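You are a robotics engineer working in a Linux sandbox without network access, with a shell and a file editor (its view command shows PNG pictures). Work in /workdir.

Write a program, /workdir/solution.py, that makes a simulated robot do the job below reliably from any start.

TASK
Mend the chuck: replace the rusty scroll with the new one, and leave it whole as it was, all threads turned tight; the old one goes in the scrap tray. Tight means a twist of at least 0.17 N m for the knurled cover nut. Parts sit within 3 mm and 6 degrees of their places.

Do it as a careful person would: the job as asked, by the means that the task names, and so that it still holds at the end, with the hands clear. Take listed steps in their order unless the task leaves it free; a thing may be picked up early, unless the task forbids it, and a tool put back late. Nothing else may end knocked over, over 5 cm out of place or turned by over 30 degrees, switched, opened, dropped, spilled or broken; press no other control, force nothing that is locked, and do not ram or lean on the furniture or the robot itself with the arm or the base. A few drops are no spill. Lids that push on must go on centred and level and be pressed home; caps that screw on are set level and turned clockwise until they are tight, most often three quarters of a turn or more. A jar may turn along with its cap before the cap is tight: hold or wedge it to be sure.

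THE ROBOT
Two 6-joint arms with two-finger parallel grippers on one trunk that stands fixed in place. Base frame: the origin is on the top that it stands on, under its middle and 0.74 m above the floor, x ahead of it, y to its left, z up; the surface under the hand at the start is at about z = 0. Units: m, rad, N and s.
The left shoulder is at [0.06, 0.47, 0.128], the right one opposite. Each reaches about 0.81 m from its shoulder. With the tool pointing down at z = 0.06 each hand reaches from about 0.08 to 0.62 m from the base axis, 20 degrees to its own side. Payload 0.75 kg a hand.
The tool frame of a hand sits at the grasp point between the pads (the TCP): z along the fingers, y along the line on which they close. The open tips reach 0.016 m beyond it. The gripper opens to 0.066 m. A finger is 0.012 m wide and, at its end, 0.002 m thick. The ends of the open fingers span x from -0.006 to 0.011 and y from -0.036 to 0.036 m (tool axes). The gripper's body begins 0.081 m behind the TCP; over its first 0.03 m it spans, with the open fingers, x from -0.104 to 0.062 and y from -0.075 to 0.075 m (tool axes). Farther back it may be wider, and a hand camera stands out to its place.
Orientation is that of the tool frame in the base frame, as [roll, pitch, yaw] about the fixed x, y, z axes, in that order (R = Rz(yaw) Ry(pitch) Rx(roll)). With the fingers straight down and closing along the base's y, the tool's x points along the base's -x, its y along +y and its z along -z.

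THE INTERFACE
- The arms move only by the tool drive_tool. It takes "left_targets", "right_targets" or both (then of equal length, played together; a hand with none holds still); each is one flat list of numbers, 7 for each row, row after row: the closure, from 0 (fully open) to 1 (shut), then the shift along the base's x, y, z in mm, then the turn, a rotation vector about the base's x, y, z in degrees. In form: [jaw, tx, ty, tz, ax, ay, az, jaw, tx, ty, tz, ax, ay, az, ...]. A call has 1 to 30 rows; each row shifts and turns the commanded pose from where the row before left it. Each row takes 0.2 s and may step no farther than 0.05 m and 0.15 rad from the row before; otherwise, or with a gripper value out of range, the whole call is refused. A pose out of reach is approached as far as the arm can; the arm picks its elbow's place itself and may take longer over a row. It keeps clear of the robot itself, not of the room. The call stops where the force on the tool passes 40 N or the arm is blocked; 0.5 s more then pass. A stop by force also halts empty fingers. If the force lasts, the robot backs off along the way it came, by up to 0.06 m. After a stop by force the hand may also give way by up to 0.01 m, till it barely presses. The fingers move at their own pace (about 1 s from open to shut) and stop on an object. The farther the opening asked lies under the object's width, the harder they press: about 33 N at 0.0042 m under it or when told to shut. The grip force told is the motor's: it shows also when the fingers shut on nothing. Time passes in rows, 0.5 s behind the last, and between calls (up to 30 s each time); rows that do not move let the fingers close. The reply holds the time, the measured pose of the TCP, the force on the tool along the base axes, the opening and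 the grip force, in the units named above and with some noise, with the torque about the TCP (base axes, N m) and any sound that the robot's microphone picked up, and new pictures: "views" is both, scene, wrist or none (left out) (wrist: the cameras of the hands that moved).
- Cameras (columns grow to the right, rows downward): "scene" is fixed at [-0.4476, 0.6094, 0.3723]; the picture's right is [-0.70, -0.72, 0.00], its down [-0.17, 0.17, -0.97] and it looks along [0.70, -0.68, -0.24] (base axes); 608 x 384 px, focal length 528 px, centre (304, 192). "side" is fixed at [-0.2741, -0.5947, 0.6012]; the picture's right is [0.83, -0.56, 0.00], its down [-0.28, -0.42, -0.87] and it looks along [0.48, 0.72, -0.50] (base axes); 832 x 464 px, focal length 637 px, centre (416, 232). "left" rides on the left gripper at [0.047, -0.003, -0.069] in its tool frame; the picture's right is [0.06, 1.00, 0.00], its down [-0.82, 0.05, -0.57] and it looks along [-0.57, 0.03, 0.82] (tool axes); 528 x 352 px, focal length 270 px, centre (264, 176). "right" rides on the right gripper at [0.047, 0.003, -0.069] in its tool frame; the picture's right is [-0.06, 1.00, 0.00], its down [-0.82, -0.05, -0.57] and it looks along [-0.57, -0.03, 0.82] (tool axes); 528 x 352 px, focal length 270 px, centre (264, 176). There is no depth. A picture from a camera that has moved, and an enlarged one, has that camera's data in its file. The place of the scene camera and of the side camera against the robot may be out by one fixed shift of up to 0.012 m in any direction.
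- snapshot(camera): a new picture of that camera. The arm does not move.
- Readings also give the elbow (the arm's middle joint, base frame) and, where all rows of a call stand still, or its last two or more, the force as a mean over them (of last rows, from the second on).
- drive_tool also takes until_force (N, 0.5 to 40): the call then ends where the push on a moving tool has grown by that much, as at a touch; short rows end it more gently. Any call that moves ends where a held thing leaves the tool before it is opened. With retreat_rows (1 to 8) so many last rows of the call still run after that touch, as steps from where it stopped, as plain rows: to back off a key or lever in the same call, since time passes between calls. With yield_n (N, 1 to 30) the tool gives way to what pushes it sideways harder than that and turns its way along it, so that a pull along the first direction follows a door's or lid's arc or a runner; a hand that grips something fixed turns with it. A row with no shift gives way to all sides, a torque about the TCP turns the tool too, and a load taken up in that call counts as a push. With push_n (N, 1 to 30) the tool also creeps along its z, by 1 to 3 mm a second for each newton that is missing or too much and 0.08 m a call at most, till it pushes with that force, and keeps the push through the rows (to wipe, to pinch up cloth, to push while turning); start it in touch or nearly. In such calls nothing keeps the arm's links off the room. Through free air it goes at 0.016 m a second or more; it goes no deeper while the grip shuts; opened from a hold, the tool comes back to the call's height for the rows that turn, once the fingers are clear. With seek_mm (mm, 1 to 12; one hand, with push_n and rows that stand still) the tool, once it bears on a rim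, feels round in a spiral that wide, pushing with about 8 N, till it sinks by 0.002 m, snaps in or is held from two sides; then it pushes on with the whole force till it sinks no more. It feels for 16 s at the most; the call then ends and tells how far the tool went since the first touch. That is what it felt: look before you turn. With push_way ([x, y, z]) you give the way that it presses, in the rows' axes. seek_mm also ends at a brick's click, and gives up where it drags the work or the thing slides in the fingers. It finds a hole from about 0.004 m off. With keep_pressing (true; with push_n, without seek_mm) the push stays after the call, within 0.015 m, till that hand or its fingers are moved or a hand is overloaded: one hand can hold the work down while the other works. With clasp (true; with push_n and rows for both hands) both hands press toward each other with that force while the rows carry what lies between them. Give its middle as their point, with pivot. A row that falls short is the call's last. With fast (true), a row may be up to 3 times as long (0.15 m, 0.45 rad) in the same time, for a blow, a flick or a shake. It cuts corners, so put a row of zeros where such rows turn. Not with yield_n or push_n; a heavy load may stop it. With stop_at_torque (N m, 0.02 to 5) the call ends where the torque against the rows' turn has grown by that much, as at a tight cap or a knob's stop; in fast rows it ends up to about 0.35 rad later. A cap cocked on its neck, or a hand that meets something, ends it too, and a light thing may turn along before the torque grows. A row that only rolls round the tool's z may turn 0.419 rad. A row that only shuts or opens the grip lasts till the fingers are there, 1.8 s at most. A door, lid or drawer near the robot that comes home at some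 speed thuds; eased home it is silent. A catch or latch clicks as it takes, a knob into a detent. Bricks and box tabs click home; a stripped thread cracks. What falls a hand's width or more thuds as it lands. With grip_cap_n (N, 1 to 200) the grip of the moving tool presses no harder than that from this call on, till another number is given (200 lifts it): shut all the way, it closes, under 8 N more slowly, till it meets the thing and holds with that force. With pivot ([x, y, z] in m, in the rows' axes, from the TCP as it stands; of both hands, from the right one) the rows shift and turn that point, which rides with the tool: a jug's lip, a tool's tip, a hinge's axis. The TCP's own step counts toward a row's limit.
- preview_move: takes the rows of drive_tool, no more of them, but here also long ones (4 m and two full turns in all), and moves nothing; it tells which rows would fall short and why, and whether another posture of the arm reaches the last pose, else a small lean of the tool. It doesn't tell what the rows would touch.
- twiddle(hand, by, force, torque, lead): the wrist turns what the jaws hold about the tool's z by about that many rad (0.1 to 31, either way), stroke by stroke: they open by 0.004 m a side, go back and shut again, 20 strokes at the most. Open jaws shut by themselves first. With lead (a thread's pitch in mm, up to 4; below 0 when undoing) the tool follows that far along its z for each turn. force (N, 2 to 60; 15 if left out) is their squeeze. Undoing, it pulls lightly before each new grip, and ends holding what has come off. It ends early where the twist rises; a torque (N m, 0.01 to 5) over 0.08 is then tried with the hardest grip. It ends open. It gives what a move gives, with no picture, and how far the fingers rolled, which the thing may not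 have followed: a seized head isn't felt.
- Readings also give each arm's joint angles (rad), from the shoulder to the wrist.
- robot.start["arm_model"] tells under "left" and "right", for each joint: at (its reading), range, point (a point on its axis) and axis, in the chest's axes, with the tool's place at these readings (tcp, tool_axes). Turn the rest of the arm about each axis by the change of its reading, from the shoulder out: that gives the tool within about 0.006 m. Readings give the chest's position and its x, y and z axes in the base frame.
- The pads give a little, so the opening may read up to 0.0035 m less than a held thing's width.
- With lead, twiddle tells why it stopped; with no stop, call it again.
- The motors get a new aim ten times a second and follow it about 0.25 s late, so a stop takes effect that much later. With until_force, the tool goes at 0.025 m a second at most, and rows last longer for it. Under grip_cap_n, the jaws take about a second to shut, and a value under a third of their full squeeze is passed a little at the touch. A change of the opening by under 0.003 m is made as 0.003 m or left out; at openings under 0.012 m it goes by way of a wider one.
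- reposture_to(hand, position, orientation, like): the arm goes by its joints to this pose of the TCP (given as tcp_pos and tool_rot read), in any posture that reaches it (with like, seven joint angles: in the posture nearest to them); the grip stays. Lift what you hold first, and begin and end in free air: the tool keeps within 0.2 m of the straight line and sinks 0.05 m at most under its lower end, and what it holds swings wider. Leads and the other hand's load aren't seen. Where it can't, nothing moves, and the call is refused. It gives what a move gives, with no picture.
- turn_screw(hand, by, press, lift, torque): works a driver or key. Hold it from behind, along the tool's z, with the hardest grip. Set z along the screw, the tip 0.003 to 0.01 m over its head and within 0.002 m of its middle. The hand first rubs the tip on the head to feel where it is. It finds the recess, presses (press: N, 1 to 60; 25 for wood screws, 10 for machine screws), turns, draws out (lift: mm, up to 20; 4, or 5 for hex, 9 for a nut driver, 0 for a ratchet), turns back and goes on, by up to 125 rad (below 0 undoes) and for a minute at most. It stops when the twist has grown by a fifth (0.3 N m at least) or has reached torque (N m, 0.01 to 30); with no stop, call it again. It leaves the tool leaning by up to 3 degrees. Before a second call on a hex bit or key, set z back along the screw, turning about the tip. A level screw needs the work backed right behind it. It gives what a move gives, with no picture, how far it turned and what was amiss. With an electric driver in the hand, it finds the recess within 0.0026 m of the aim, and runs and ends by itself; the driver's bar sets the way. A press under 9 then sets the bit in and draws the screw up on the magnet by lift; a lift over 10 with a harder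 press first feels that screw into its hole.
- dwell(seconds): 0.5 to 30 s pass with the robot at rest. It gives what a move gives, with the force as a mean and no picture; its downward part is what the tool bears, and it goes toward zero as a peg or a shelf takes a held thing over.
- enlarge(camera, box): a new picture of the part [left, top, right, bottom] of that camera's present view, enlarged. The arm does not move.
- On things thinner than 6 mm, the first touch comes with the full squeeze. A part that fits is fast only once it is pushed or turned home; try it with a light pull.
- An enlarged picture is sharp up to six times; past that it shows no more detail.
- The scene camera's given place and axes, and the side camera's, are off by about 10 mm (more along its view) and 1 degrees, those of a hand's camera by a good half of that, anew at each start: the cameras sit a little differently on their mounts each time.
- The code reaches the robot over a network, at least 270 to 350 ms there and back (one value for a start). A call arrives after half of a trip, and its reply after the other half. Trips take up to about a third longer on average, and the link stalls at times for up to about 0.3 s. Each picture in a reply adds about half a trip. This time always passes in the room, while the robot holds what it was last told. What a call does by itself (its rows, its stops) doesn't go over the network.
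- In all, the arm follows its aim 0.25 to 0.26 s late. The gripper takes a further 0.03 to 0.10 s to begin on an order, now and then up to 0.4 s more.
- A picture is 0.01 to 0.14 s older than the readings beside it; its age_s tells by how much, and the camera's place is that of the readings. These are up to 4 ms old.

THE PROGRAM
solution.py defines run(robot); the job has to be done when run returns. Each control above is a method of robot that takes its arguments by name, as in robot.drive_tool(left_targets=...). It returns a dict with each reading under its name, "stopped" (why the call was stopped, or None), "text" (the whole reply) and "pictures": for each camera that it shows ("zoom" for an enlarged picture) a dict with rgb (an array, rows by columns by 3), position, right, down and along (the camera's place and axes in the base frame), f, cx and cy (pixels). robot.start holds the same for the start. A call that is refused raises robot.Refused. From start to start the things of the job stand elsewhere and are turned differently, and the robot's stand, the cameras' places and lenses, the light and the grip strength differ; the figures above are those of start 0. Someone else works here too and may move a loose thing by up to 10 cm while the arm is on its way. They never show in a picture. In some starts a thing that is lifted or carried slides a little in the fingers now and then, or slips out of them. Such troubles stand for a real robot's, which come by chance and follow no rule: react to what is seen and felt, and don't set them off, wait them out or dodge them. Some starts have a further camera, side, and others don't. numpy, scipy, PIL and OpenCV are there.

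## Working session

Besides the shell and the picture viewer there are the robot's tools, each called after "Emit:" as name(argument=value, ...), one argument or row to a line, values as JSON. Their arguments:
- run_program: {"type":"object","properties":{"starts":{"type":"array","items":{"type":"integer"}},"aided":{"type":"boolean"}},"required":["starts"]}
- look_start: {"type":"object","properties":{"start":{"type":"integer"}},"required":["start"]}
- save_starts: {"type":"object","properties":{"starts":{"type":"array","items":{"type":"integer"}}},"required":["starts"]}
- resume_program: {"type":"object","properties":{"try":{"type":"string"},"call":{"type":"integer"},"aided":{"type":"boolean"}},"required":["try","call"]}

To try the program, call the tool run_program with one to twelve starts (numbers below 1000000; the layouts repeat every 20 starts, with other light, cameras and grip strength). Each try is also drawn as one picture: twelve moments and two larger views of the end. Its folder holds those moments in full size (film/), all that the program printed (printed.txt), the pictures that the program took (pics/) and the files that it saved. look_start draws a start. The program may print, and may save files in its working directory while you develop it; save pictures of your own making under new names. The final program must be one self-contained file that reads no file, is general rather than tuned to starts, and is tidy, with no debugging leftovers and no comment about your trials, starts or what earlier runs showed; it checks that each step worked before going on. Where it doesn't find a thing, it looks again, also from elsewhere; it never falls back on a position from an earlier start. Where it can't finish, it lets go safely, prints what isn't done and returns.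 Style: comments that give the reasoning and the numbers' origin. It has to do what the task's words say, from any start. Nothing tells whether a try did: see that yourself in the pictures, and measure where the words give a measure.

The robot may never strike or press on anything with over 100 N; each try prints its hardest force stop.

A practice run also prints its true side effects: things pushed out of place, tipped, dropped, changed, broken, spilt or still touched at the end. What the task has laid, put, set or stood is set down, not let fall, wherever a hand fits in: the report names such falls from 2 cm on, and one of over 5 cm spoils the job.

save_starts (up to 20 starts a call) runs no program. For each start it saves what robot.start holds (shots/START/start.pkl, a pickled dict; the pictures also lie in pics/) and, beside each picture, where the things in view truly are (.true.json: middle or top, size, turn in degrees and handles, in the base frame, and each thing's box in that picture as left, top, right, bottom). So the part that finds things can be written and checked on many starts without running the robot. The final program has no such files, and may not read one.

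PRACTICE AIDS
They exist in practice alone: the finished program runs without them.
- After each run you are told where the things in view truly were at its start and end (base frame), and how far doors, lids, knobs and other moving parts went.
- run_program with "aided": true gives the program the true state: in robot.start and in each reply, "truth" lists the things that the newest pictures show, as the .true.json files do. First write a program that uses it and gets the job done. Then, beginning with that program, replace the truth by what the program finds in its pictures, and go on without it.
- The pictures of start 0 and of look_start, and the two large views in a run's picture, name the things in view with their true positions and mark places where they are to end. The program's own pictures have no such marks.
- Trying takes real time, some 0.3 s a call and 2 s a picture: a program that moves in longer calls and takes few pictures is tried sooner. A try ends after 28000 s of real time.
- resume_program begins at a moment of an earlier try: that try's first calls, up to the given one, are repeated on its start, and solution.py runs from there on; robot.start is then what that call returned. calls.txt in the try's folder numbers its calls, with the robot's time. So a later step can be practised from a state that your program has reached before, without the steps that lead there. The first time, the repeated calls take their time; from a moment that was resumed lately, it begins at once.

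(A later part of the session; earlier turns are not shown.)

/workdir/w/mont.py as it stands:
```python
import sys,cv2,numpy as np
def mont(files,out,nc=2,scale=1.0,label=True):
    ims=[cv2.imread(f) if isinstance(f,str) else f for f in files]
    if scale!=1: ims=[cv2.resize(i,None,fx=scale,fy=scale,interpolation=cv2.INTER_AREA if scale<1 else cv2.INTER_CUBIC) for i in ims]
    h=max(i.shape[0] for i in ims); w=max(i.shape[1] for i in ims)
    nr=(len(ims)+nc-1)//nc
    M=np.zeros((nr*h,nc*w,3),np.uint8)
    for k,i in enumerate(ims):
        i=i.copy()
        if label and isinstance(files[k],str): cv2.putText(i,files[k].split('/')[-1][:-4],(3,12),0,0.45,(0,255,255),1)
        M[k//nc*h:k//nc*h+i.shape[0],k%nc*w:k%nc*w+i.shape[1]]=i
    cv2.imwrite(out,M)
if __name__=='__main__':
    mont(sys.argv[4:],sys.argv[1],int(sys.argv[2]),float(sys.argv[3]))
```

```bash
cd /workdir && cat src/dbg.py src/x0.py w/geo.py w/lib.py w/v.py
```

```text
import pickle
np.set_printoptions(precision=4,suppress=True,linewidth=200)
DATA=[]; CALLS=[]
def draw(v,shape,T,im=None,k=1,col=(0,255,0)):
    if im is None:
        im=cv2.resize(v.rgb[...,::-1],None,fx=k,fy=k,interpolation=cv2.INTER_CUBIC)
    P,n,off,ok=measure(v,shape,T,2.5)
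    for u,g in zip(v.project(P),ok&(abs(off)<0.8)):
        cv2.circle(im,tuple(((u+.5)*k-.5).round().astype(int).tolist()),0 if k<2 else 1,col if g else (0,0,255),-1)
    return im
def keep(tag,v,**kw):
    DATA.append(dict(tag=tag,pic=dict(rgb=v.rgb,f=v.f,cx=v.centre[0]+.5,cy=v.centre[1]+.5),T=v.T,hidden=np.packbits(v.hidden),**{k:getattr(v,k,None) for k in('q','tool','width')},**kw))
def load(d):
    v=Shot(d['pic'],d['T']); v.hidden=np.unpackbits(d['hidden'])[:v.h*v.w].reshape(v.h,v.w)
    v.q,v.tool,v.width=d['q'],d['tool'],d['width']; return v
def dump(name='data.pkl',**kw): pickle.dump((DATA,dict(kw,calls=CALLS)),open(name,'wb'))
def mm(x): return np.r_[np.array(x[:3])*1000,np.degrees(x[3:])].round(2)
def show(h,tag='',T=None):
    print(tag,'t%.1f'%h.reply['t'],'p',(h.tool[:3,3]*1000).round(1),'' if T is None else 'e%s'%mm(gap(h.tool,T)),'F',h.force,'T',h.torque,'w',h.width,h.grip,h.reply['stopped'] or '')
def true(reply,name): return [t for t in reply.get('truth',[]) if name in t['name']]
class Counted:
    def __init__(s,robot,n=0): s.r=robot; s.n=n; s.start=robot.start; s.Refused=robot.Refused
    def __getattr__(s,name):
        f=getattr(s.r,name)
        def g(**kw):
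            s.n+=1; r=f(**kw); CALLS.append((name,kw,{k:v for k,v in r.items() if k not in('pictures','text','truth')})); return r
        return g
class _P(pickle.Pickler):
    def persistent_id(s,o):
        if isinstance(o,Counted): return 'robot'
        if isinstance(o,type) and globals().get(o.__name__) is o and o.__module__==Counted.__module__: return 'cls:'+o.__name__
        if isinstance(o,dict) and 'pictures' in o and o.get('pictures'): return 'none'
def checkpoint(robot,name,obj):
    _P(open(f'cp_{name}.pkl','wb')).dump((robot.n,obj)); print('CP',name,robot.n)
def restore(robot,path):
    class U(pickle.Unpickler):
        def persistent_load(s,k): return robot if k=='robot' else {} if k=='none' else globals()[k[4:]]
    robot.n,obj=U(open('/workdir/runs/'+path,'rb')).load(); return obj
import builtins
_log=open('log.txt','w') if __name__!='__main__' else None
def print(*a,**k):
    if _log: builtins.print(*a,file=_log,flush=True,**k)
    else: builtins.print(*a,**k)
say=builtins.print
rad=math.radians
def descend(h,T,heights=(0.03,0.022,0.015,0.010,0.006,0.003,0)):
    for z in heights:
        h.move(shifted(T,UP*z),step=0.02,rest=0)
def setup(robot):
    R=Hand(robot,'right'); L=Hand(robot,'left')
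    c=np.array(true(robot.start,'cover')[0]['centre'])*[1,1,0]; C=upright(c)
    L.move(downward([0.22,0.35,0.28],0))
    R.move(downward(c+[0,0,.27],0))
    for i,(dx,dy,z,yaw,lean) in enumerate(((0,0,.22,0,0),(0,-.03,.21,70,0),(0,0,.21,150,0),(0,-.1,.25,90,15),(0,0.02,.19,90,-12))):
        R.move(downward(c-0.03*level(rad(yaw))+[dx,dy,z],rad(yaw),rad(lean)),rest=2)
        v=R.look(); f=best_fit([v],closed_chuck(),C,np.array([.02]*3+[.08]*3),COARSE)
        print(i,'%.2f'%f.score,mm(gap(C,f.T)))
        R.add_sighting(v,f,C); cv2.imwrite(f'cal{i}.png',draw(v,closed_chuck(),f.T)*1)
    R.move(downward(c+[-0.02,-0.17,.2],0)); R.move(downward(c+[-0.02,-0.17,.13],rad(-40)))
    for w in (0.066,0.04,0.02):
        R.set_jaws(w); v,f=R.sight_fingers(); print('fing',w,'%.2f'%f.score,mm(gap(np.eye(4),f.T)))
    print(np.degrees(R.errors[:6]),mm(R.errors[6:12]),R.errors[12:]*1000)
    return R,L,C
def tr(robot,name,cam='right'):
    return [(t['name'][:6],t['centre'],t['yaw'],t['tilt']) for t in true(robot.snapshot(camera=cam),name) if 'centre' in t]
def transit(h,T,z=0.17):
    a=h.tool; za=max(z,a[2,3]); 
    h.move(shifted(a,UP*(za-a[2,3])),shifted(T,UP*(max(z,T[2,3])-T[2,3])),T,rest=1)
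def lower(h,T,tag=''):
    h.move(shifted(T,UP*0.03),step=0.02,rest=0); F=[]
    for z in (0.022,0.016,0.011,0.007,0.004,0.002,0,-0.002,-0.004):
        h.move(shifted(T,UP*z),step=0.02,rest=0); F.append(h.force[2])
        if z<0.008 and F[-1]>np.median(F[:3])+7: break
    show(h,'lower '+tag+str(np.round(F)),T)
def put(h,T,w):
    transit(h,shifted(T,UP*0.04)); lower(h,T); assert norm(gap(h.tool,T)[:3])<0.008
    h.follow([h.q],relax=True); h.set_jaws(w); h.move(shifted(h.tool,UP*0.04))
def lift(h,zs=(0.003,0.007,0.012,0.018,0.026,0.035,0.05)):
    T=h.tool; E=[]
    for z in zs:
        h.move(shifted(T,UP*z),rest=0); E.append(np.r_[mm(gap(h.tool,shifted(T,UP*z)))[:3],h.force[2]].round(1).tolist())
    print('lift',E)
def unscrew(R,s):
    R.set_jaws(0.04); T=downward(s+UP*0.114,rad(77))
    transit(R,shifted(T,UP*0.04)); R.roll(2.8-R.q[5]); T=downward(T[:3,3],heading(R.tool)+math.pi); descend(R,T)
    for i in range(7):
        R.settle(T,0.0008,0.0015); R.set_jaws(0); R.roll(-5.6,0.001)
        if i==6: break
        R.set_jaws(0.04); R.roll(2.8-R.q[5]); T[2,3]+=0.00089
    dz=R.tool[2,3]-0.098; R.move(shifted(R.tool,UP*0.03),step=0.005); show(R,'off'); return dz
def pad(p,yaw,lean=0,x=0.003):
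    T=downward(p,yaw,lean); return shifted(T,-x*T[:3,0])
exec(open('/workdir/w/lib.py').read())
G=dict(ro=.0625,zr=.088,ri=.049,rbi=.015,rbo=.0195,zb=.087,sw=.0088,rs=.0025,zs=.1,
 s_ro=.0475,s_zo=.007,s_lo=0.0,s_rh=.0252,s_zh=.031,s_ri=.0203,s_zi=.031,
 c_rh=.004,c_zh=.004, n_r=.0114,n_a=.0005,n_z=.0158,n_rh=.00325,n_zh=.0155,
 p_r=.008,p_l=.036,p_r1=.0097,p_r2=.0068,p_e=.0)
CULL=[True]
def cull(E,keepmask):
    E=np.c_[E[:,:7],np.arange(len(E))]
    return E[keepmask] if CULL[0] else E
def vis(E,eye,solids):
    E=np.c_[E,np.arange(len(E))]; m=np.zeros(len(E),bool); m[unhidden(E,eye,solids)[:,7].astype(int)]=True; return m
def body(eye):
    g=G; rim=np.vstack([ring(UP*g['zr'],g['ro'],90),ring(UP*g['zr'],g['ri'],72,hole=True)])
    ok=np.ones(len(rim),bool)
    for a in SLOT_ANGLES: ok&=~((abs(rim[:,:3]@level(a+np.pi/2))<.011)&(rim[:,:3]@level(a)>0))
    P=[rim[ok],ring(UP*g['zb'],g['rbi'],30,DARK),ring(UP*g['zb'],g['rbo'],30)]
    for a in SLOT_ANGLES:
        for s in (1,-1): P.append(line(*[r*level(a)+s*g['sw']*level(a+np.pi/2)+UP*g['zr'] for r in (.05,.06)],5))
    P+=[ring(s+UP*g['zs'],g['rs'],8) for s in STUDS]
    P.append(plate_outline(eye)); E=np.vstack(P)
    m=vis(E,eye,[(*s[:2],.003,.088,.098) for s in STUDS]); n=96; m[-n:]&=vis(E[-n:],eye,[(0,0,.064,.02,.087)])
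    return cull(E,m)
def scroll(eye):
    g=G; E=np.vstack([ring(UP*g['s_zo'],g['s_ro'],90),ring(UP*g['s_zh'],g['s_rh'],48),ring(UP*g['s_zi'],g['s_ri'],48,hole=True)])
    return cull(E,vis(E,eye,[(0,0,.0245,.008,.03)]))
def cover(eye):
    g=G; E=np.vstack([ring(UP*.004,0.06235,110,GREEN,eye,0.0011),ring(UP*0.0238,0.02083,30),ring(UP*0.0238,0.0149,40)]+[ring(s+UP*g['c_zh'],g['c_rh'],14,hole=True) for s in STUDS])
    return cull(E,vis(E,eye,[(0,0,.0205,.004,.0235)]))
def nut(eye):
    g=G; a=(np.arange(96)+.5)*2*np.pi/96; r=g['n_r']+g['n_a']*np.cos(24*a); dr=-24*g['n_a']*np.sin(24*a); u=np.c_[np.cos(a),np.sin(a),0*a]
    t=r[:,None]*np.cross(UP,u)+dr[:,None]*u
    E=np.vstack([pack(r[:,None]*u+UP*g['n_z'],t/norm(t,axis=1,keepdims=True),GREY),ring(UP*g['n_zh'],g['n_rh'],32,DARK)])
    return cull(E,np.ones(len(E),bool))
def frustum(eye,z0,r0,z1,r1,n,m):
    a=(np.arange(n)+.5)*2*np.pi/n; u=np.c_[np.cos(a),np.sin(a),0*a]; slope=(r0-r1)/(z1-z0); side=u+UP*slope; P=[];T=[];O=[];K=[]
    for z,r,cap in ((z0,r0,-UP),(z1,r1,UP)):
        p=r*u+UP*z; P.append(p); T.append(np.cross(UP,u)); O.append(side+cap); K.append((((eye-p)*side).sum(1)>0)!=((eye-p)@cap>0))
    d=math.hypot(*eye[:2]); half=math.acos(np.clip((r0-slope*(eye[2]-z0))/max(d,1e-6),-1,1))
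    for s in (1,-1):
        w=level(math.atan2(eye[1],eye[0])+s*half); e=line(r0*w+UP*z0,r1*w+UP*z1,m); P.append(e[:,:3]); T.append(e[:,3:6]); O.append(np.tile(w+UP*slope,(m,1))); K.append(np.ones(m,bool))
    P,T,O,K=np.vstack(P),np.vstack(T),np.vstack(O),np.concatenate(K)
    T=T*np.sign((np.cross(P-eye,T)*O).sum(1))[:,None]
    return pack(P,T,DARK),K
def pinion(eye):
    g=G; A,ka=frustum(eye,-.026+g['p_e'],g['p_r'],-.026+g['p_l'],g['p_r'],28,22); B,kb=frustum(eye,-.026+g['p_l'],g['p_r1'],.026-g['p_e'],g['p_r2'],28,10)
    ka[28:56]=False; kb[:28]=False
    ka&=vis(A,eye,[(0,0,.0092,.0105,.018)])
    return cull(np.vstack([A,B]),np.r_[ka,kb])
def bundle(shape,items,keys,reaches=(6,4,3,2,2),sig=(.0003,)*3+(.002,)*3):
    """items: (shot, group); groups share a pose"""
    groups={}; 
    for v,g,T,sp in items: groups.setdefault(g,(T,np.array(sp)))
    gs=list(groups); x=np.zeros(len(keys)+6*len(gs)+6*len(items)); G0={k:G[k] for k in keys}; nk=len(keys); sig=np.array(sig)
    def poses(x):
        for k,d in zip(keys,x): G[k]=G0[k]+d*1e-3
        return [nudged(nudged(groups[g][0],x[nk+6*gs.index(g):][:6]*groups[g][1]),x[nk+6*len(gs)+6*i:][:6]*sig) for i,(v,g,*_) in enumerate(items)]
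    for L in reaches:
        O=[]; CULL[0]=True
        for (v,*_),T in zip(items,poses(x)):
            eye=apply(inv(T),v.eye); E=shape(eye); P=apply(T,E[:,:3]); E=E[v.sees(v.project(P))]; k=v.f/270
            P,n,off,ok=measure(v,lambda e:E,T,max(2,round(L*k**.7))); O.append((eye,E[ok,7].astype(int),n[ok],v.project(P[ok])+off[ok,None]*n[ok],k**.7))
        CULL[0]=False; cache={}
        def f(x):
            r=[x[nk:],x[:nk]*.3]; Ts=poses(x); key=tuple(x[:nk])
            if key not in cache: cache[key]=[shape(o[0])[o[1],:3] for o in O]
            for (v,*_),T,(eye,idx,n,e,k),P in zip(items,Ts,O,cache[key]):
                d=((v.project(apply(T,P))-e)*n).sum(1)/k; c=max(.35,L/5); r.append(np.sign(d)*c*np.sqrt(np.log1p((d/c)**2))/.5)
            return np.concatenate(r)
        x=least_squares(f,x,max_nfev=8).x
    Ts=poses(x); CULL[0]=True
    say({k:round(G[k]*1000,2) for k in keys})
    for i,g in enumerate(gs): say(g,mm(x[nk+6*i:][:6]*groups[g][1]))
    return Ts
def data(run): return pickle.load(open(f'/workdir/runs/{run}/data.pkl','rb'))[0]
if __name__=='__main__':
    D16,D17,D19,D20=[data(f'0{n}_start0') for n in (16,17,19,20)]; C=upright([.17,0,0]); what=sys.argv[1]; free=[.003,.003,.001,.005,.005,.05]
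    if what=='body':
        it=[(load(d),'c',C,[1e-5]*6) for d in D19+D20+D17 if d['tag'] in('empty','body','scroll_in')][:14]; shape=body; keys='ro zr ri rbi rbo zb sw rs zs'.split()
    if what=='scroll':
        it=[(load(d),'n',upright([.262,-.243,0]),free) for d in D19+D20 if d['tag'] in('new','scroll_pre')]+[(load(d),'r',upright([.17,0,.055]),[.001,.001,.003,.002,.002,.01]) for d in D17 if d['tag'] in('scroll_in','scroll_pre')]; shape=scroll; keys='s_ro s_zo s_rh s_zh s_ri s_zi'.split()
    if what=='cover':
        it=[(load(d),'n',upright([.333,-.421,0],rad(-29)),free) for d in D20 if d['tag'] in('cover','wcover')]+[(load(d),'r',upright([.17,0,.088]),[.001,.001,.001,.002,.002,.01]) for d in D16 if d['tag'] in('nonuts',)]; shape=cover; keys='c_rh c_zh'.split()
    if what=='nut':
        it=[(load(d),'n',upright([.076,-.152,0],rad(float(sys.argv[2]))),free) for d in D20 if d['tag'] in('nut','wnut')]; shape=nut; keys='n_r n_a n_z n_rh n_zh'.split()
    if what=='pin':
        it=[(load(d),'n',rigid(turn(UP*np.pi/2)@turn([0,rad(87),0]),[.07,-.222,.009]),[.003,.003,.001,.02,.02,.05]) for d in D20 if d['tag'] in('pin','wpin')]; shape=pinion; keys='p_r p_l p_r1 p_r2 p_e'.split()
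    Ts=bundle(shape,it,keys,(10,6,4,3,2,2))
    mont([draw(v,shape,T) for (v,*_),T in zip(it,Ts)][-6:],f'w/a_{what}.png',3,1)
import sys; sys.path.insert(0,'/workdir/w')
from mont import mont
for f in ('a_geom','b_vision','c_shapes','d_arm','dbg'): exec(open(f'/workdir/src/{f}.py').read())
rad=math.radians
exec(open('/workdir/w/lib.py').read())
import re
D,kw=pickle.load(open(f'/workdir/runs/{sys.argv[1]}/data.pkl','rb'))
sel=[d for i,d in enumerate(D) if re.fullmatch(sys.argv[2],d['tag']) or str(i) in sys.argv[2].split(',')]
print([(i,d['tag']) for i,d in enumerate(D)])
mont([np.ascontiguousarray(d['pic']['rgb'][...,::-1]) for d in sel],'/workdir/w/a.png',int(sys.argv[3]),float(sys.argv[4]))
```

View /workdir/start0/pics/000_side.png

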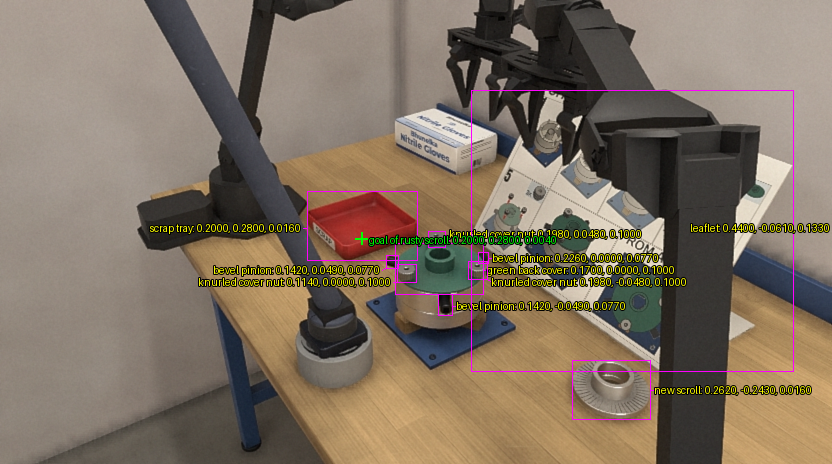

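```bash
cd /workdir && cat src/x9.py src/x7.py src/x6.py src/x5.py; ls runs; cat shots/0/pics/000_side.true.json | head -c 3500
```

```text
def run(robot):
    robot=Counted(robot); R,L,C=setup(robot); c=C[:3,3]; out=[]
    def where(name):
        for _ in range(1):
            t=[t for t in true(robot.snapshot(camera='right'),name) if 'centre' in t]
            if t: 
                t=min(t,key=lambda t:norm(np.array(t['centre'])-R.tool[:3,3])); return np.array(t['centre']),t['tilt']
        return None,None
    def cycle(name,p,dz,w,x):
        for i in range(6):
            R.set_jaws(w); transit(R,downward(p*[1,1,0]+UP*0.12,rad(60)),0.12); p,tilt=where(name)
            if p is None or tilt>5 or p[2]>0.02: out.append(f'{name} lost {p} {tilt}'); return
            T=pad(p*[1,1,0]+UP*dz,rad(60),x=x); R.move(shifted(T,UP*.04)); descend(R,T,(.02,.01,.004,0)); R.set_jaws(0); ev=[]; rel0=apply(inv(R.tool),p); t0=R.reply['t']
            for j,d in enumerate(([0,0,.01],[0,0,.03],[0,0,.06],[0,0,.1],[-.02,-.02,.1],[.02,.02,.1],[0,0,.1],[0,0,.03])):
                R.move(shifted(T,np.array(d))); q,tl=where(name)
                if R.width<0.01 or q is None: ev.append(f'OUT@{j},{R.reply["t"]-t0:.0f}s'); break
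                rel=apply(inv(R.tool),q)
                if norm(rel-rel0)>0.002 or tl>3: ev.append(f'slide@{j} {((rel-rel0)*1000).round()} {tl}'); rel0=rel
            else:
                lower(R,shifted(T,UP*max(0,(rel0-apply(inv(T),p))[2])))
            out.append(f'{name[:3]}{i} {ev}'); R.set_jaws(w); R.move(shifted(R.tool,UP*0.04))
    s=np.array(true(robot.start,'new scroll')[0]['centre']); cycle('new scroll',s,0.033,0.066,0.003)
    dz=unscrew(R,c+STUDS[2])
    if R.width>0.01:
        p=c+[-0.1,-0.17,0]
        s2=np.array([t['centre'] for t in true(robot.snapshot(camera='scene'),'new scroll')]+[s])[0]
        if norm((p-s2)[:2])<0.1: p=np.array([0.27,-0.55,0])
        try: put(R,downward(p+UP*dz,rad(60)),0.04); cycle('nut',p,0.022,0.04,0.001)
        except AssertionError: out.append('nut lost on first carry')
    else: out.append('nut lost at stud')
    say('; '.join(out)); dump()
def run(robot):
    robot=Counted(robot); R,L,C=restore(robot,'017_start0/cp_empty.pkl'); c=C[:3,3]
    print(tr(robot,'scroll'))
    for yaw,z,back in ((0,.19,.03),(130,.17,.02),(200,.15,.07),(70,.14,0.0),(60,.12,.08)):
        transit(R,downward(c-back*level(rad(yaw))+UP*z,rad(yaw)),0.15); keep('empty',R.look())
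    s=np.array([.262,-.243,0])
    for yaw,z,back in ((30,.2,.0),(120,.12,.03),(60,.08,0.0)):
        transit(R,downward(s-back*level(rad(yaw))+UP*z,rad(yaw)),0.15); keep('new',R.look())
    T=pad(s+UP*0.033,rad(60)); descend(R,T); R.settle(T,0.0007,0.0012); show(R,'scroll',T); keep('scroll_pre',R.look())
    R.set_jaws(0); show(R,'grip',T); keep('scroll_grip',R.look()); lift(R,(.004,.01,.02)); keep('scroll_held',R.look())
    T=pad(c+UP*0.088,rad(60)); transit(R,shifted(T,UP*0.045),0.145); keep('scroll_held',R.look()); print(tr(robot,'new sc')); show(R,'over',T)
    checkpoint(robot,'over',(R,L,C))
    for off in (0,0.0015,0.003):
        P=shifted(T,[off,0,0]); R.move(shifted(P,UP*0.05)); out=[]
        for z in (.044,.04,.037,.034,.031,.028,.025,.02,.015,.01,.005,0):
            R.move(shifted(P,UP*z),rest=0); out.append([z*1000,*mm(gap(T,R.tool))[:3],R.force[2]])
            if R.force[2]>10: break
        print(off,np.array(out).round(1).T); print(tr(robot,'new sc'))
        if off==0: keep('scroll_down',R.look())
        if R.width<0.04 or R.grip<5: break
        for z in range(6):
            if R.tool[2,3]>0.13 or R.force[2]<-25: break
            R.move(shifted(R.tool,UP*0.012))
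    dump()
def run(robot):
    robot=Counted(robot); R,L,C=restore(robot,'017_start0/cp_empty.pkl'); c=C[:3,3]
    T=pad(c+UP*0.088,rad(60)); transit(R,shifted(T,UP*0.04),0.14); descend(R,T); R.settle(T,0.0007,0.0012); show(R,'scroll',T); keep('scroll_pre',R.look())
    R.set_jaws(0); show(R,'grip',T); keep('scroll_grip',R.look())
    for z in (0.003,0.007,0.012,0.018,0.026,0.035,0.045,0.06):
        R.move(shifted(T,UP*z),rest=0); show(R,'lift',shifted(T,UP*z)); print(tr(robot,'rusty'))
    keep('scroll_held',R.look())
    if R.width>0.04:
        put(R,pad(np.array([0.22,-0.58,0.033]),rad(0)),0.066); keep('scroll_table',R.look()); print(tr(robot,'rusty'))
        for yaw,z,back in ((0,.19,.03),(130,.17,.02),(200,.15,.07),(70,.14,0.0),(60,.12,.08)):
            transit(R,downward(c-back*level(rad(yaw))+UP*z,rad(yaw)),0.15); keep('empty',R.look())
    checkpoint(robot,'empty',(R,L,C)); dump()
def run(robot):
    robot=Counted(robot); R,L,C=restore(robot,'016_start0/cp_open.pkl'); c=C[:3,3]
    for k,spot in enumerate(([0.0,-0.24,0],[0.07,-0.24,0],[0.14,-0.26,0])):
        a=SLOT_ANGLES[k]; R.set_jaws(0.034)
        T=pad(c+0.0745*level(a)+UP*0.088,a+math.pi); transit(R,shifted(T,UP*0.04),0.15); keep('pin_hover',R.look())
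        descend(R,T); R.settle(T,0.0007,0.0012); show(R,'pin',T); keep('pin_pre',R.look())
        R.set_jaws(0); show(R,'grip',T); lift(R); keep('pin_held',R.look()); print(tr(robot,'pinion'))
        P=pad(np.array(spot)+UP*0.020,rad(90),rad(-2)); transit(R,shifted(P,UP*0.06)); keep('pin_held',R.look())
        put(R,P,0.034); keep('pin_table',R.look()); print(tr(robot,'pinion'))
    R.set_jaws(0.066)
    for yaw,z,back in ((0,.19,.03),(130,.17,.02),(70,.14,0.0)):
        transit(R,downward(c-back*level(rad(yaw))+UP*z,rad(yaw)),0.15); keep('scroll_in',R.look())
    checkpoint(robot,'pins',(R,L,C))
    T=pad(c+UP*0.088,rad(60)); transit(R,shifted(T,UP*0.04),0.14); descend(R,T); R.settle(T,0.0007,0.0012); show(R,'scroll',T); keep('scroll_pre',R.look())
    R.set_jaws(0); show(R,'grip',T); keep('scroll_grip',R.look()); lift(R,(0.003,0.007,0.012,0.018,0.026,0.035,0.045,0.06)); keep('scroll_held',R.look()); print(tr(robot,'rusty'))
    put(R,pad(np.array([0.22,-0.58,0.033]),rad(0)),0.066); keep('scroll_table',R.look()); print(tr(robot,'rusty'))
    for yaw,z,back in ((0,.19,.03),(130,.17,.02),(200,.15,.07),(70,.14,0.0),(60,.12,.08)):
        transit(R,downward(c-back*level(rad(yaw))+UP*z,rad(yaw)),0.15); keep('empty',R.look())
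    print(tr(robot,'pinion'))
    checkpoint(robot,'empty',(R,L,C)); dump()
002_start16
003_start0
004_start0
005_start0
005_start23
005_start5
006_start0
007_start0
008_start0
009_start0
010_start0
010_start28
010_start37
011_start0
012_start0
012_start5
013_start0
014_start0
015_start0
016_start0
017_start0
018_start0
019_start0
020_start0
021_start0
021_start1
021_start2
021_start3
021_start4
021_start6
021_start7
021_start8
{"time_s": 0.0, "things": [{"name": "new scroll", "centre": [0.262, -0.243, 0.016], "size": [0.095, 0.095, 0.031], "yaw": 164.0, "tilt": 0, "foot_top_z": [0.0, 0.031], "box": [572, 360, 650, 419]}, {"name": "green back cover", "centre": [0.17, 0.0, 0.1], "size": [0.125, 0.125, 0.024], "yaw": -90.0, "tilt": 0, "foot_top_z": [0.088, 0.112], "box": [395, 243, 483, 294]}, {"name": "bevel pinion", "centre": [0.226, 0.0, 0.077], "size": [0.02, 0.02, 0.052], "yaw": 89.0, "tilt": 90, "foot_top_z": [0.067, 0.087], "box": [478, 252, 488, 263]}, {"name": "bevel pinion", "centre": [0.142, 0.049, 0.077], "size": [0.02, 0.02, 0.052], "yaw": -150.0, "tilt": 90, "foot_top_z": [0.067, 0.087], "box": [386, 255, 398, 268]}, {"name": "bevel pinion", "centre": [0.142, -0.049, 0.077], "size": [0.02, 0.02, 0.052], "yaw": 151.0, "tilt": 90, "foot_top_z": [0.067, 0.087], "box": [438, 294, 452, 315]}, {"name": "knurled cover nut", "centre": [0.198, -0.048, 0.1], "size": [0.024, 0.024, 0.016], "yaw": -90.0, "tilt": 0, "foot_top_z": [0.092, 0.108], "box": [468, 261, 487, 279]}, {"name": "knurled cover nut", "centre": [0.198, 0.048, 0.1], "size": [0.024, 0.024, 0.016], "yaw": -90.0, "tilt": 0, "foot_top_z": [0.092, 0.108], "box": [428, 231, 445, 247]}, {"name": "knurled cover nut", "centre": [0.114, 0.0, 0.1], "size": [0.024, 0.024, 0.016], "yaw": -90.0, "tilt": 0, "foot_top_z":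 [0.092, 0.108], "box": [397, 264, 416, 282]}, {"name": "scrap", "top": [0.2, 0.28, 0.004], "size": [0.144, 0.144], "yaw": -90.0}, {"name": "leaflet", "centre": [0.44, -0.061, 0.133], "size": [0.42, 0.193, 0.265], "yaw": -91.0, "tilt": 0, "foot_top_z": [0.0, 0.265], "box": [471, 90, 793, 371]}, {"name": "scrap tray", "centre": [0.2, 0.28, 0.016], "size": [0.15, 0.15, 0.032], "yaw": -90.0, "tilt": 0, "foot_top_z": [0.0, 0.032], "box": [307, 191, 417, 260]}]}
```

```bash
cd /workdir && python3 w/v.py 020_start0 'scroll_held|scroll_down|scroll_pre|scroll_grip' 3 1; cat runs/020_start0/log.txt | tail -30; cat w/mont.py
```

```text
[(0, 'nut'), (1, 'wnut'), (2, 'nut'), (3, 'wnut'), (4, 'nut'), (5, 'wnut'), (6, 'pin'), (7, 'wpin'), (8, 'pin'), (9, 'wpin'), (10, 'pin'), (11, 'wpin'), (12, 'pin'), (13, 'wpin'), (14, 'new'), (15, 'wnew'), (16, 'new'), (17, 'wnew'), (18, 'new'), (19, 'wnew'), (20, 'cover'), (21, 'wcover'), (22, 'cover'), (23, 'wcover'), (24, 'cover'), (25, 'wcover'), (26, 'body'), (27, 'wbody'), (28, 'body'), (29, 'wbody'), (30, 'body'), (31, 'wbody'), (32, 'body'), (33, 'wbody')]
import sys,cv2,numpy as np
def mont(files,out,nc=2,scale=1.0,label=True):
    ims=[cv2.imread(f) if isinstance(f,str) else f for f in files]
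    if scale!=1: ims=[cv2.resize(i,None,fx=scale,fy=scale,interpolation=cv2.INTER_AREA if scale<1 else cv2.INTER_CUBIC) for i in ims]
    h=max(i.shape[0] for i in ims); w=max(i.shape[1] for i in ims)
    nr=(len(ims)+nc-1)//nc
    M=np.zeros((nr*h,nc*w,3),np.uint8)
    for k,i in enumerate(ims):
        i=i.copy()
        if label and isinstance(files[k],str): cv2.putText(i,files[k].split('/')[-1][:-4],(3,12),0,0.45,(0,255,255),1)
        M[k//nc*h:k//nc*h+i.shape[0],k%nc*w:k%nc*w+i.shape[1]]=i
    cv2.imwrite(out,M)
if __name__=='__main__':
    mont(sys.argv[4:],sys.argv[1],int(sys.argv[2]),float(sys.argv[3]))Traceback (most recent call last):
  File "/workdir/w/v.py", line 6, in <module>
    mont([np.ascontiguousarray(d['pic']['rgb'][...,::-1]) for d in sel],'/workdir/w/a.png',int(sys.argv[3]),float(sys.argv[4]))
    ~~~~^^^^^^^^^^^^^^^^^^^^^^^^^^^^^^^^^^^^^^^^^^^^^^^^^^^^^^^^^^^^^^^^^^^^^^^^^^^^^^^^^^^^^^^^^^^^^^^^^^^^^^^^^^^^^^^^^^^^^^^
  File "/workdir/w/mont.py", line 5, in mont
    h=max(i.shape[0] for i in ims); w=max(i.shape[1] for i in ims)
ValueError: max() iterable argument is empty
cat: runs/020_start0/log.txt: No such file or directory
```

View /workdir/w/a.png

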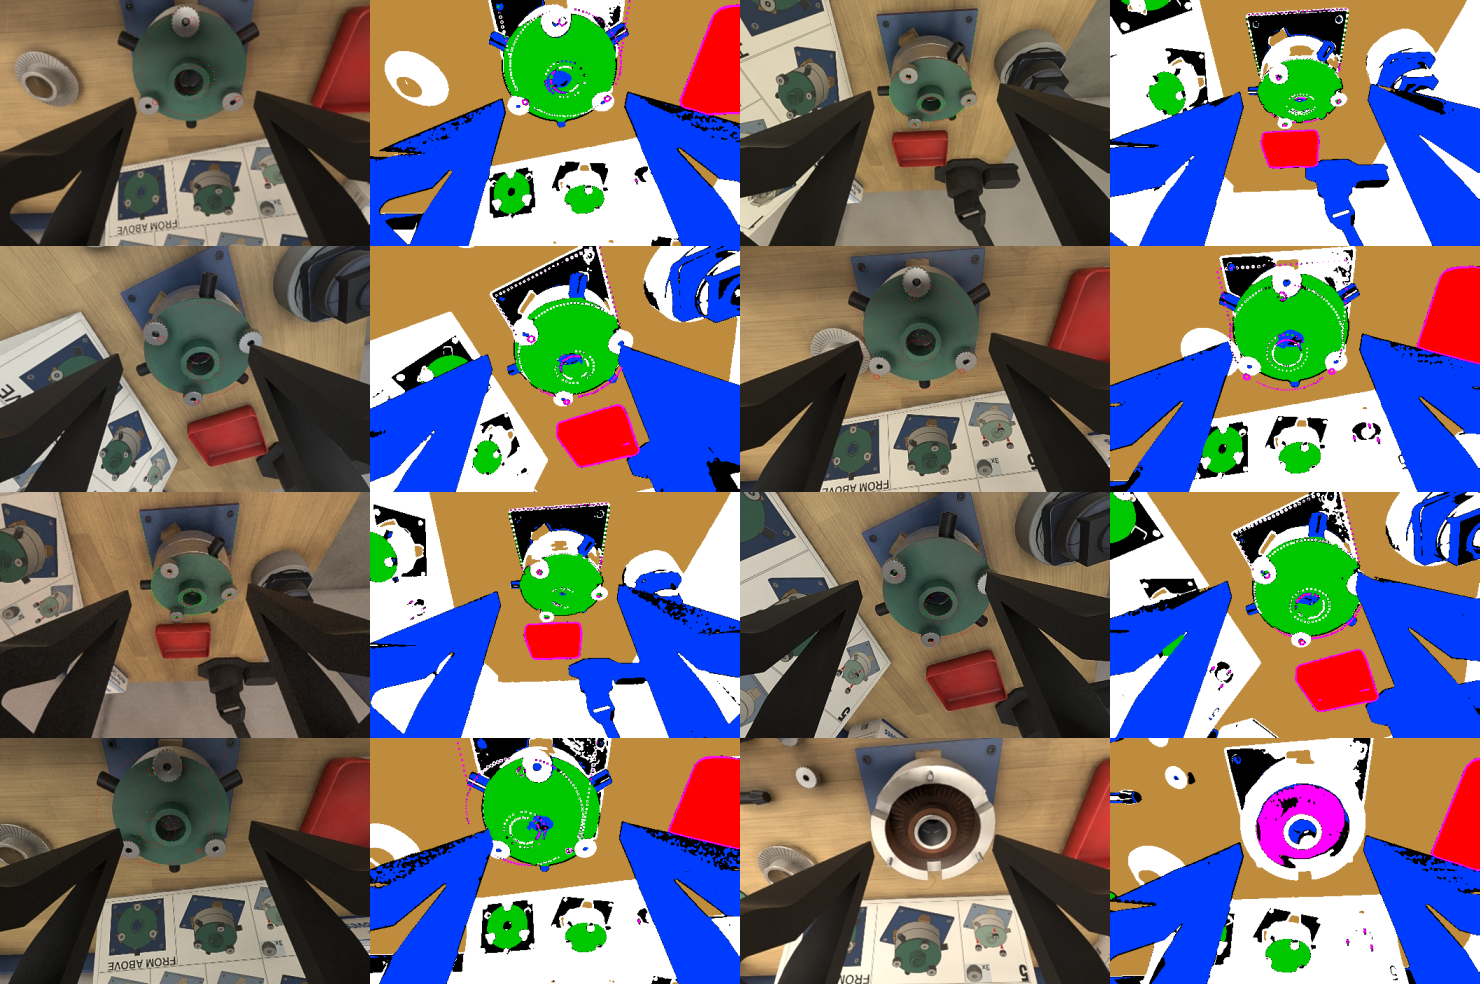

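```bash
cd /workdir && python3 w/v.py 019_start0 'scroll_held|scroll_down|scroll_pre|scroll_grip' 3 0.9; tail -40 runs/019_start0/printed.txt | cut -c1-220; ls runs/019_start0
```

```text
[(0, 'empty'), (1, 'empty'), (2, 'empty'), (3, 'empty'), (4, 'empty'), (5, 'new'), (6, 'new'), (7, 'new'), (8, 'scroll_pre'), (9, 'scroll_grip'), (10, 'scroll_held'), (11, 'scroll_held'), (12, 'scroll_down')]
[('new sc', [0.262, -0.243, 0.016], 164.0, 0), ('rusty ', [0.22, -0.579, 0.016], -150.0, 0)]
scroll t878.0 p [ 263.1 -240.7   32.2] e[ 0.39  0.31  0.82  0.13 -0.13 -0.09] F [ 4.1  4.3 -2.7] T [ 0.04 -0.05  0.08] w 0.0655 0.1 
grip t880.5 p [ 262.3 -241.3   32.9] e[ 1.23  0.92  0.1   0.15 -0.02  0.54] F [ 2.53  2.57 -0.41] T [0.28 0.17 0.05] w 0.0495 32.5 
lift [[1.9, 1.9, 3.7, -7.5], [0.5, 0.5, 2.0, -10.6], [0.6, 1.3, 1.0, -10.1]]
[('new sc', [0.263, -0.246, 0.016], 163.0, 0)]
over t886.9 p [ 263.3 -242.6  143.3] e[-91.75 245.22 -55.29  -0.25   0.69   0.87] F [-1.2 -0.5  1.2] T [-0.03  0.01  0.02] w 0.0 26.0 stopped in row 4 (right hand): the held thing left the tool; the commanded pose is now
CP over 571
0 [[44.  40.  37.  34.  31.  28.  25.  20.  15.  10.   5.   0. ]
 [ 0.4  0.7  0.4 -0.9 -0.8  0.3  0.6 -0.5 -0.6 -0.5 -0.4 -0.2]
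 [ 1.4  1.1  0.3 -0.5 -0.5 -0.6  0.1 -0.3  0.6  0.2  1.1 -0.6]
 [44.9 39.6 34.9 33.  30.1 28.2 24.8 19.1 15.1  8.8  5.8  0. ]
 [-0.7  2.3  1.5  0.1  2.7  1.4  2.7  2.   2.8  2.2  3.   2.9]]
[('new sc', [0.263, -0.246, 0.016], 163.0, 0)]
calls.txt
cp_over.pkl
data.pkl
film
film.png
pics
printed.txt
solution.py
```

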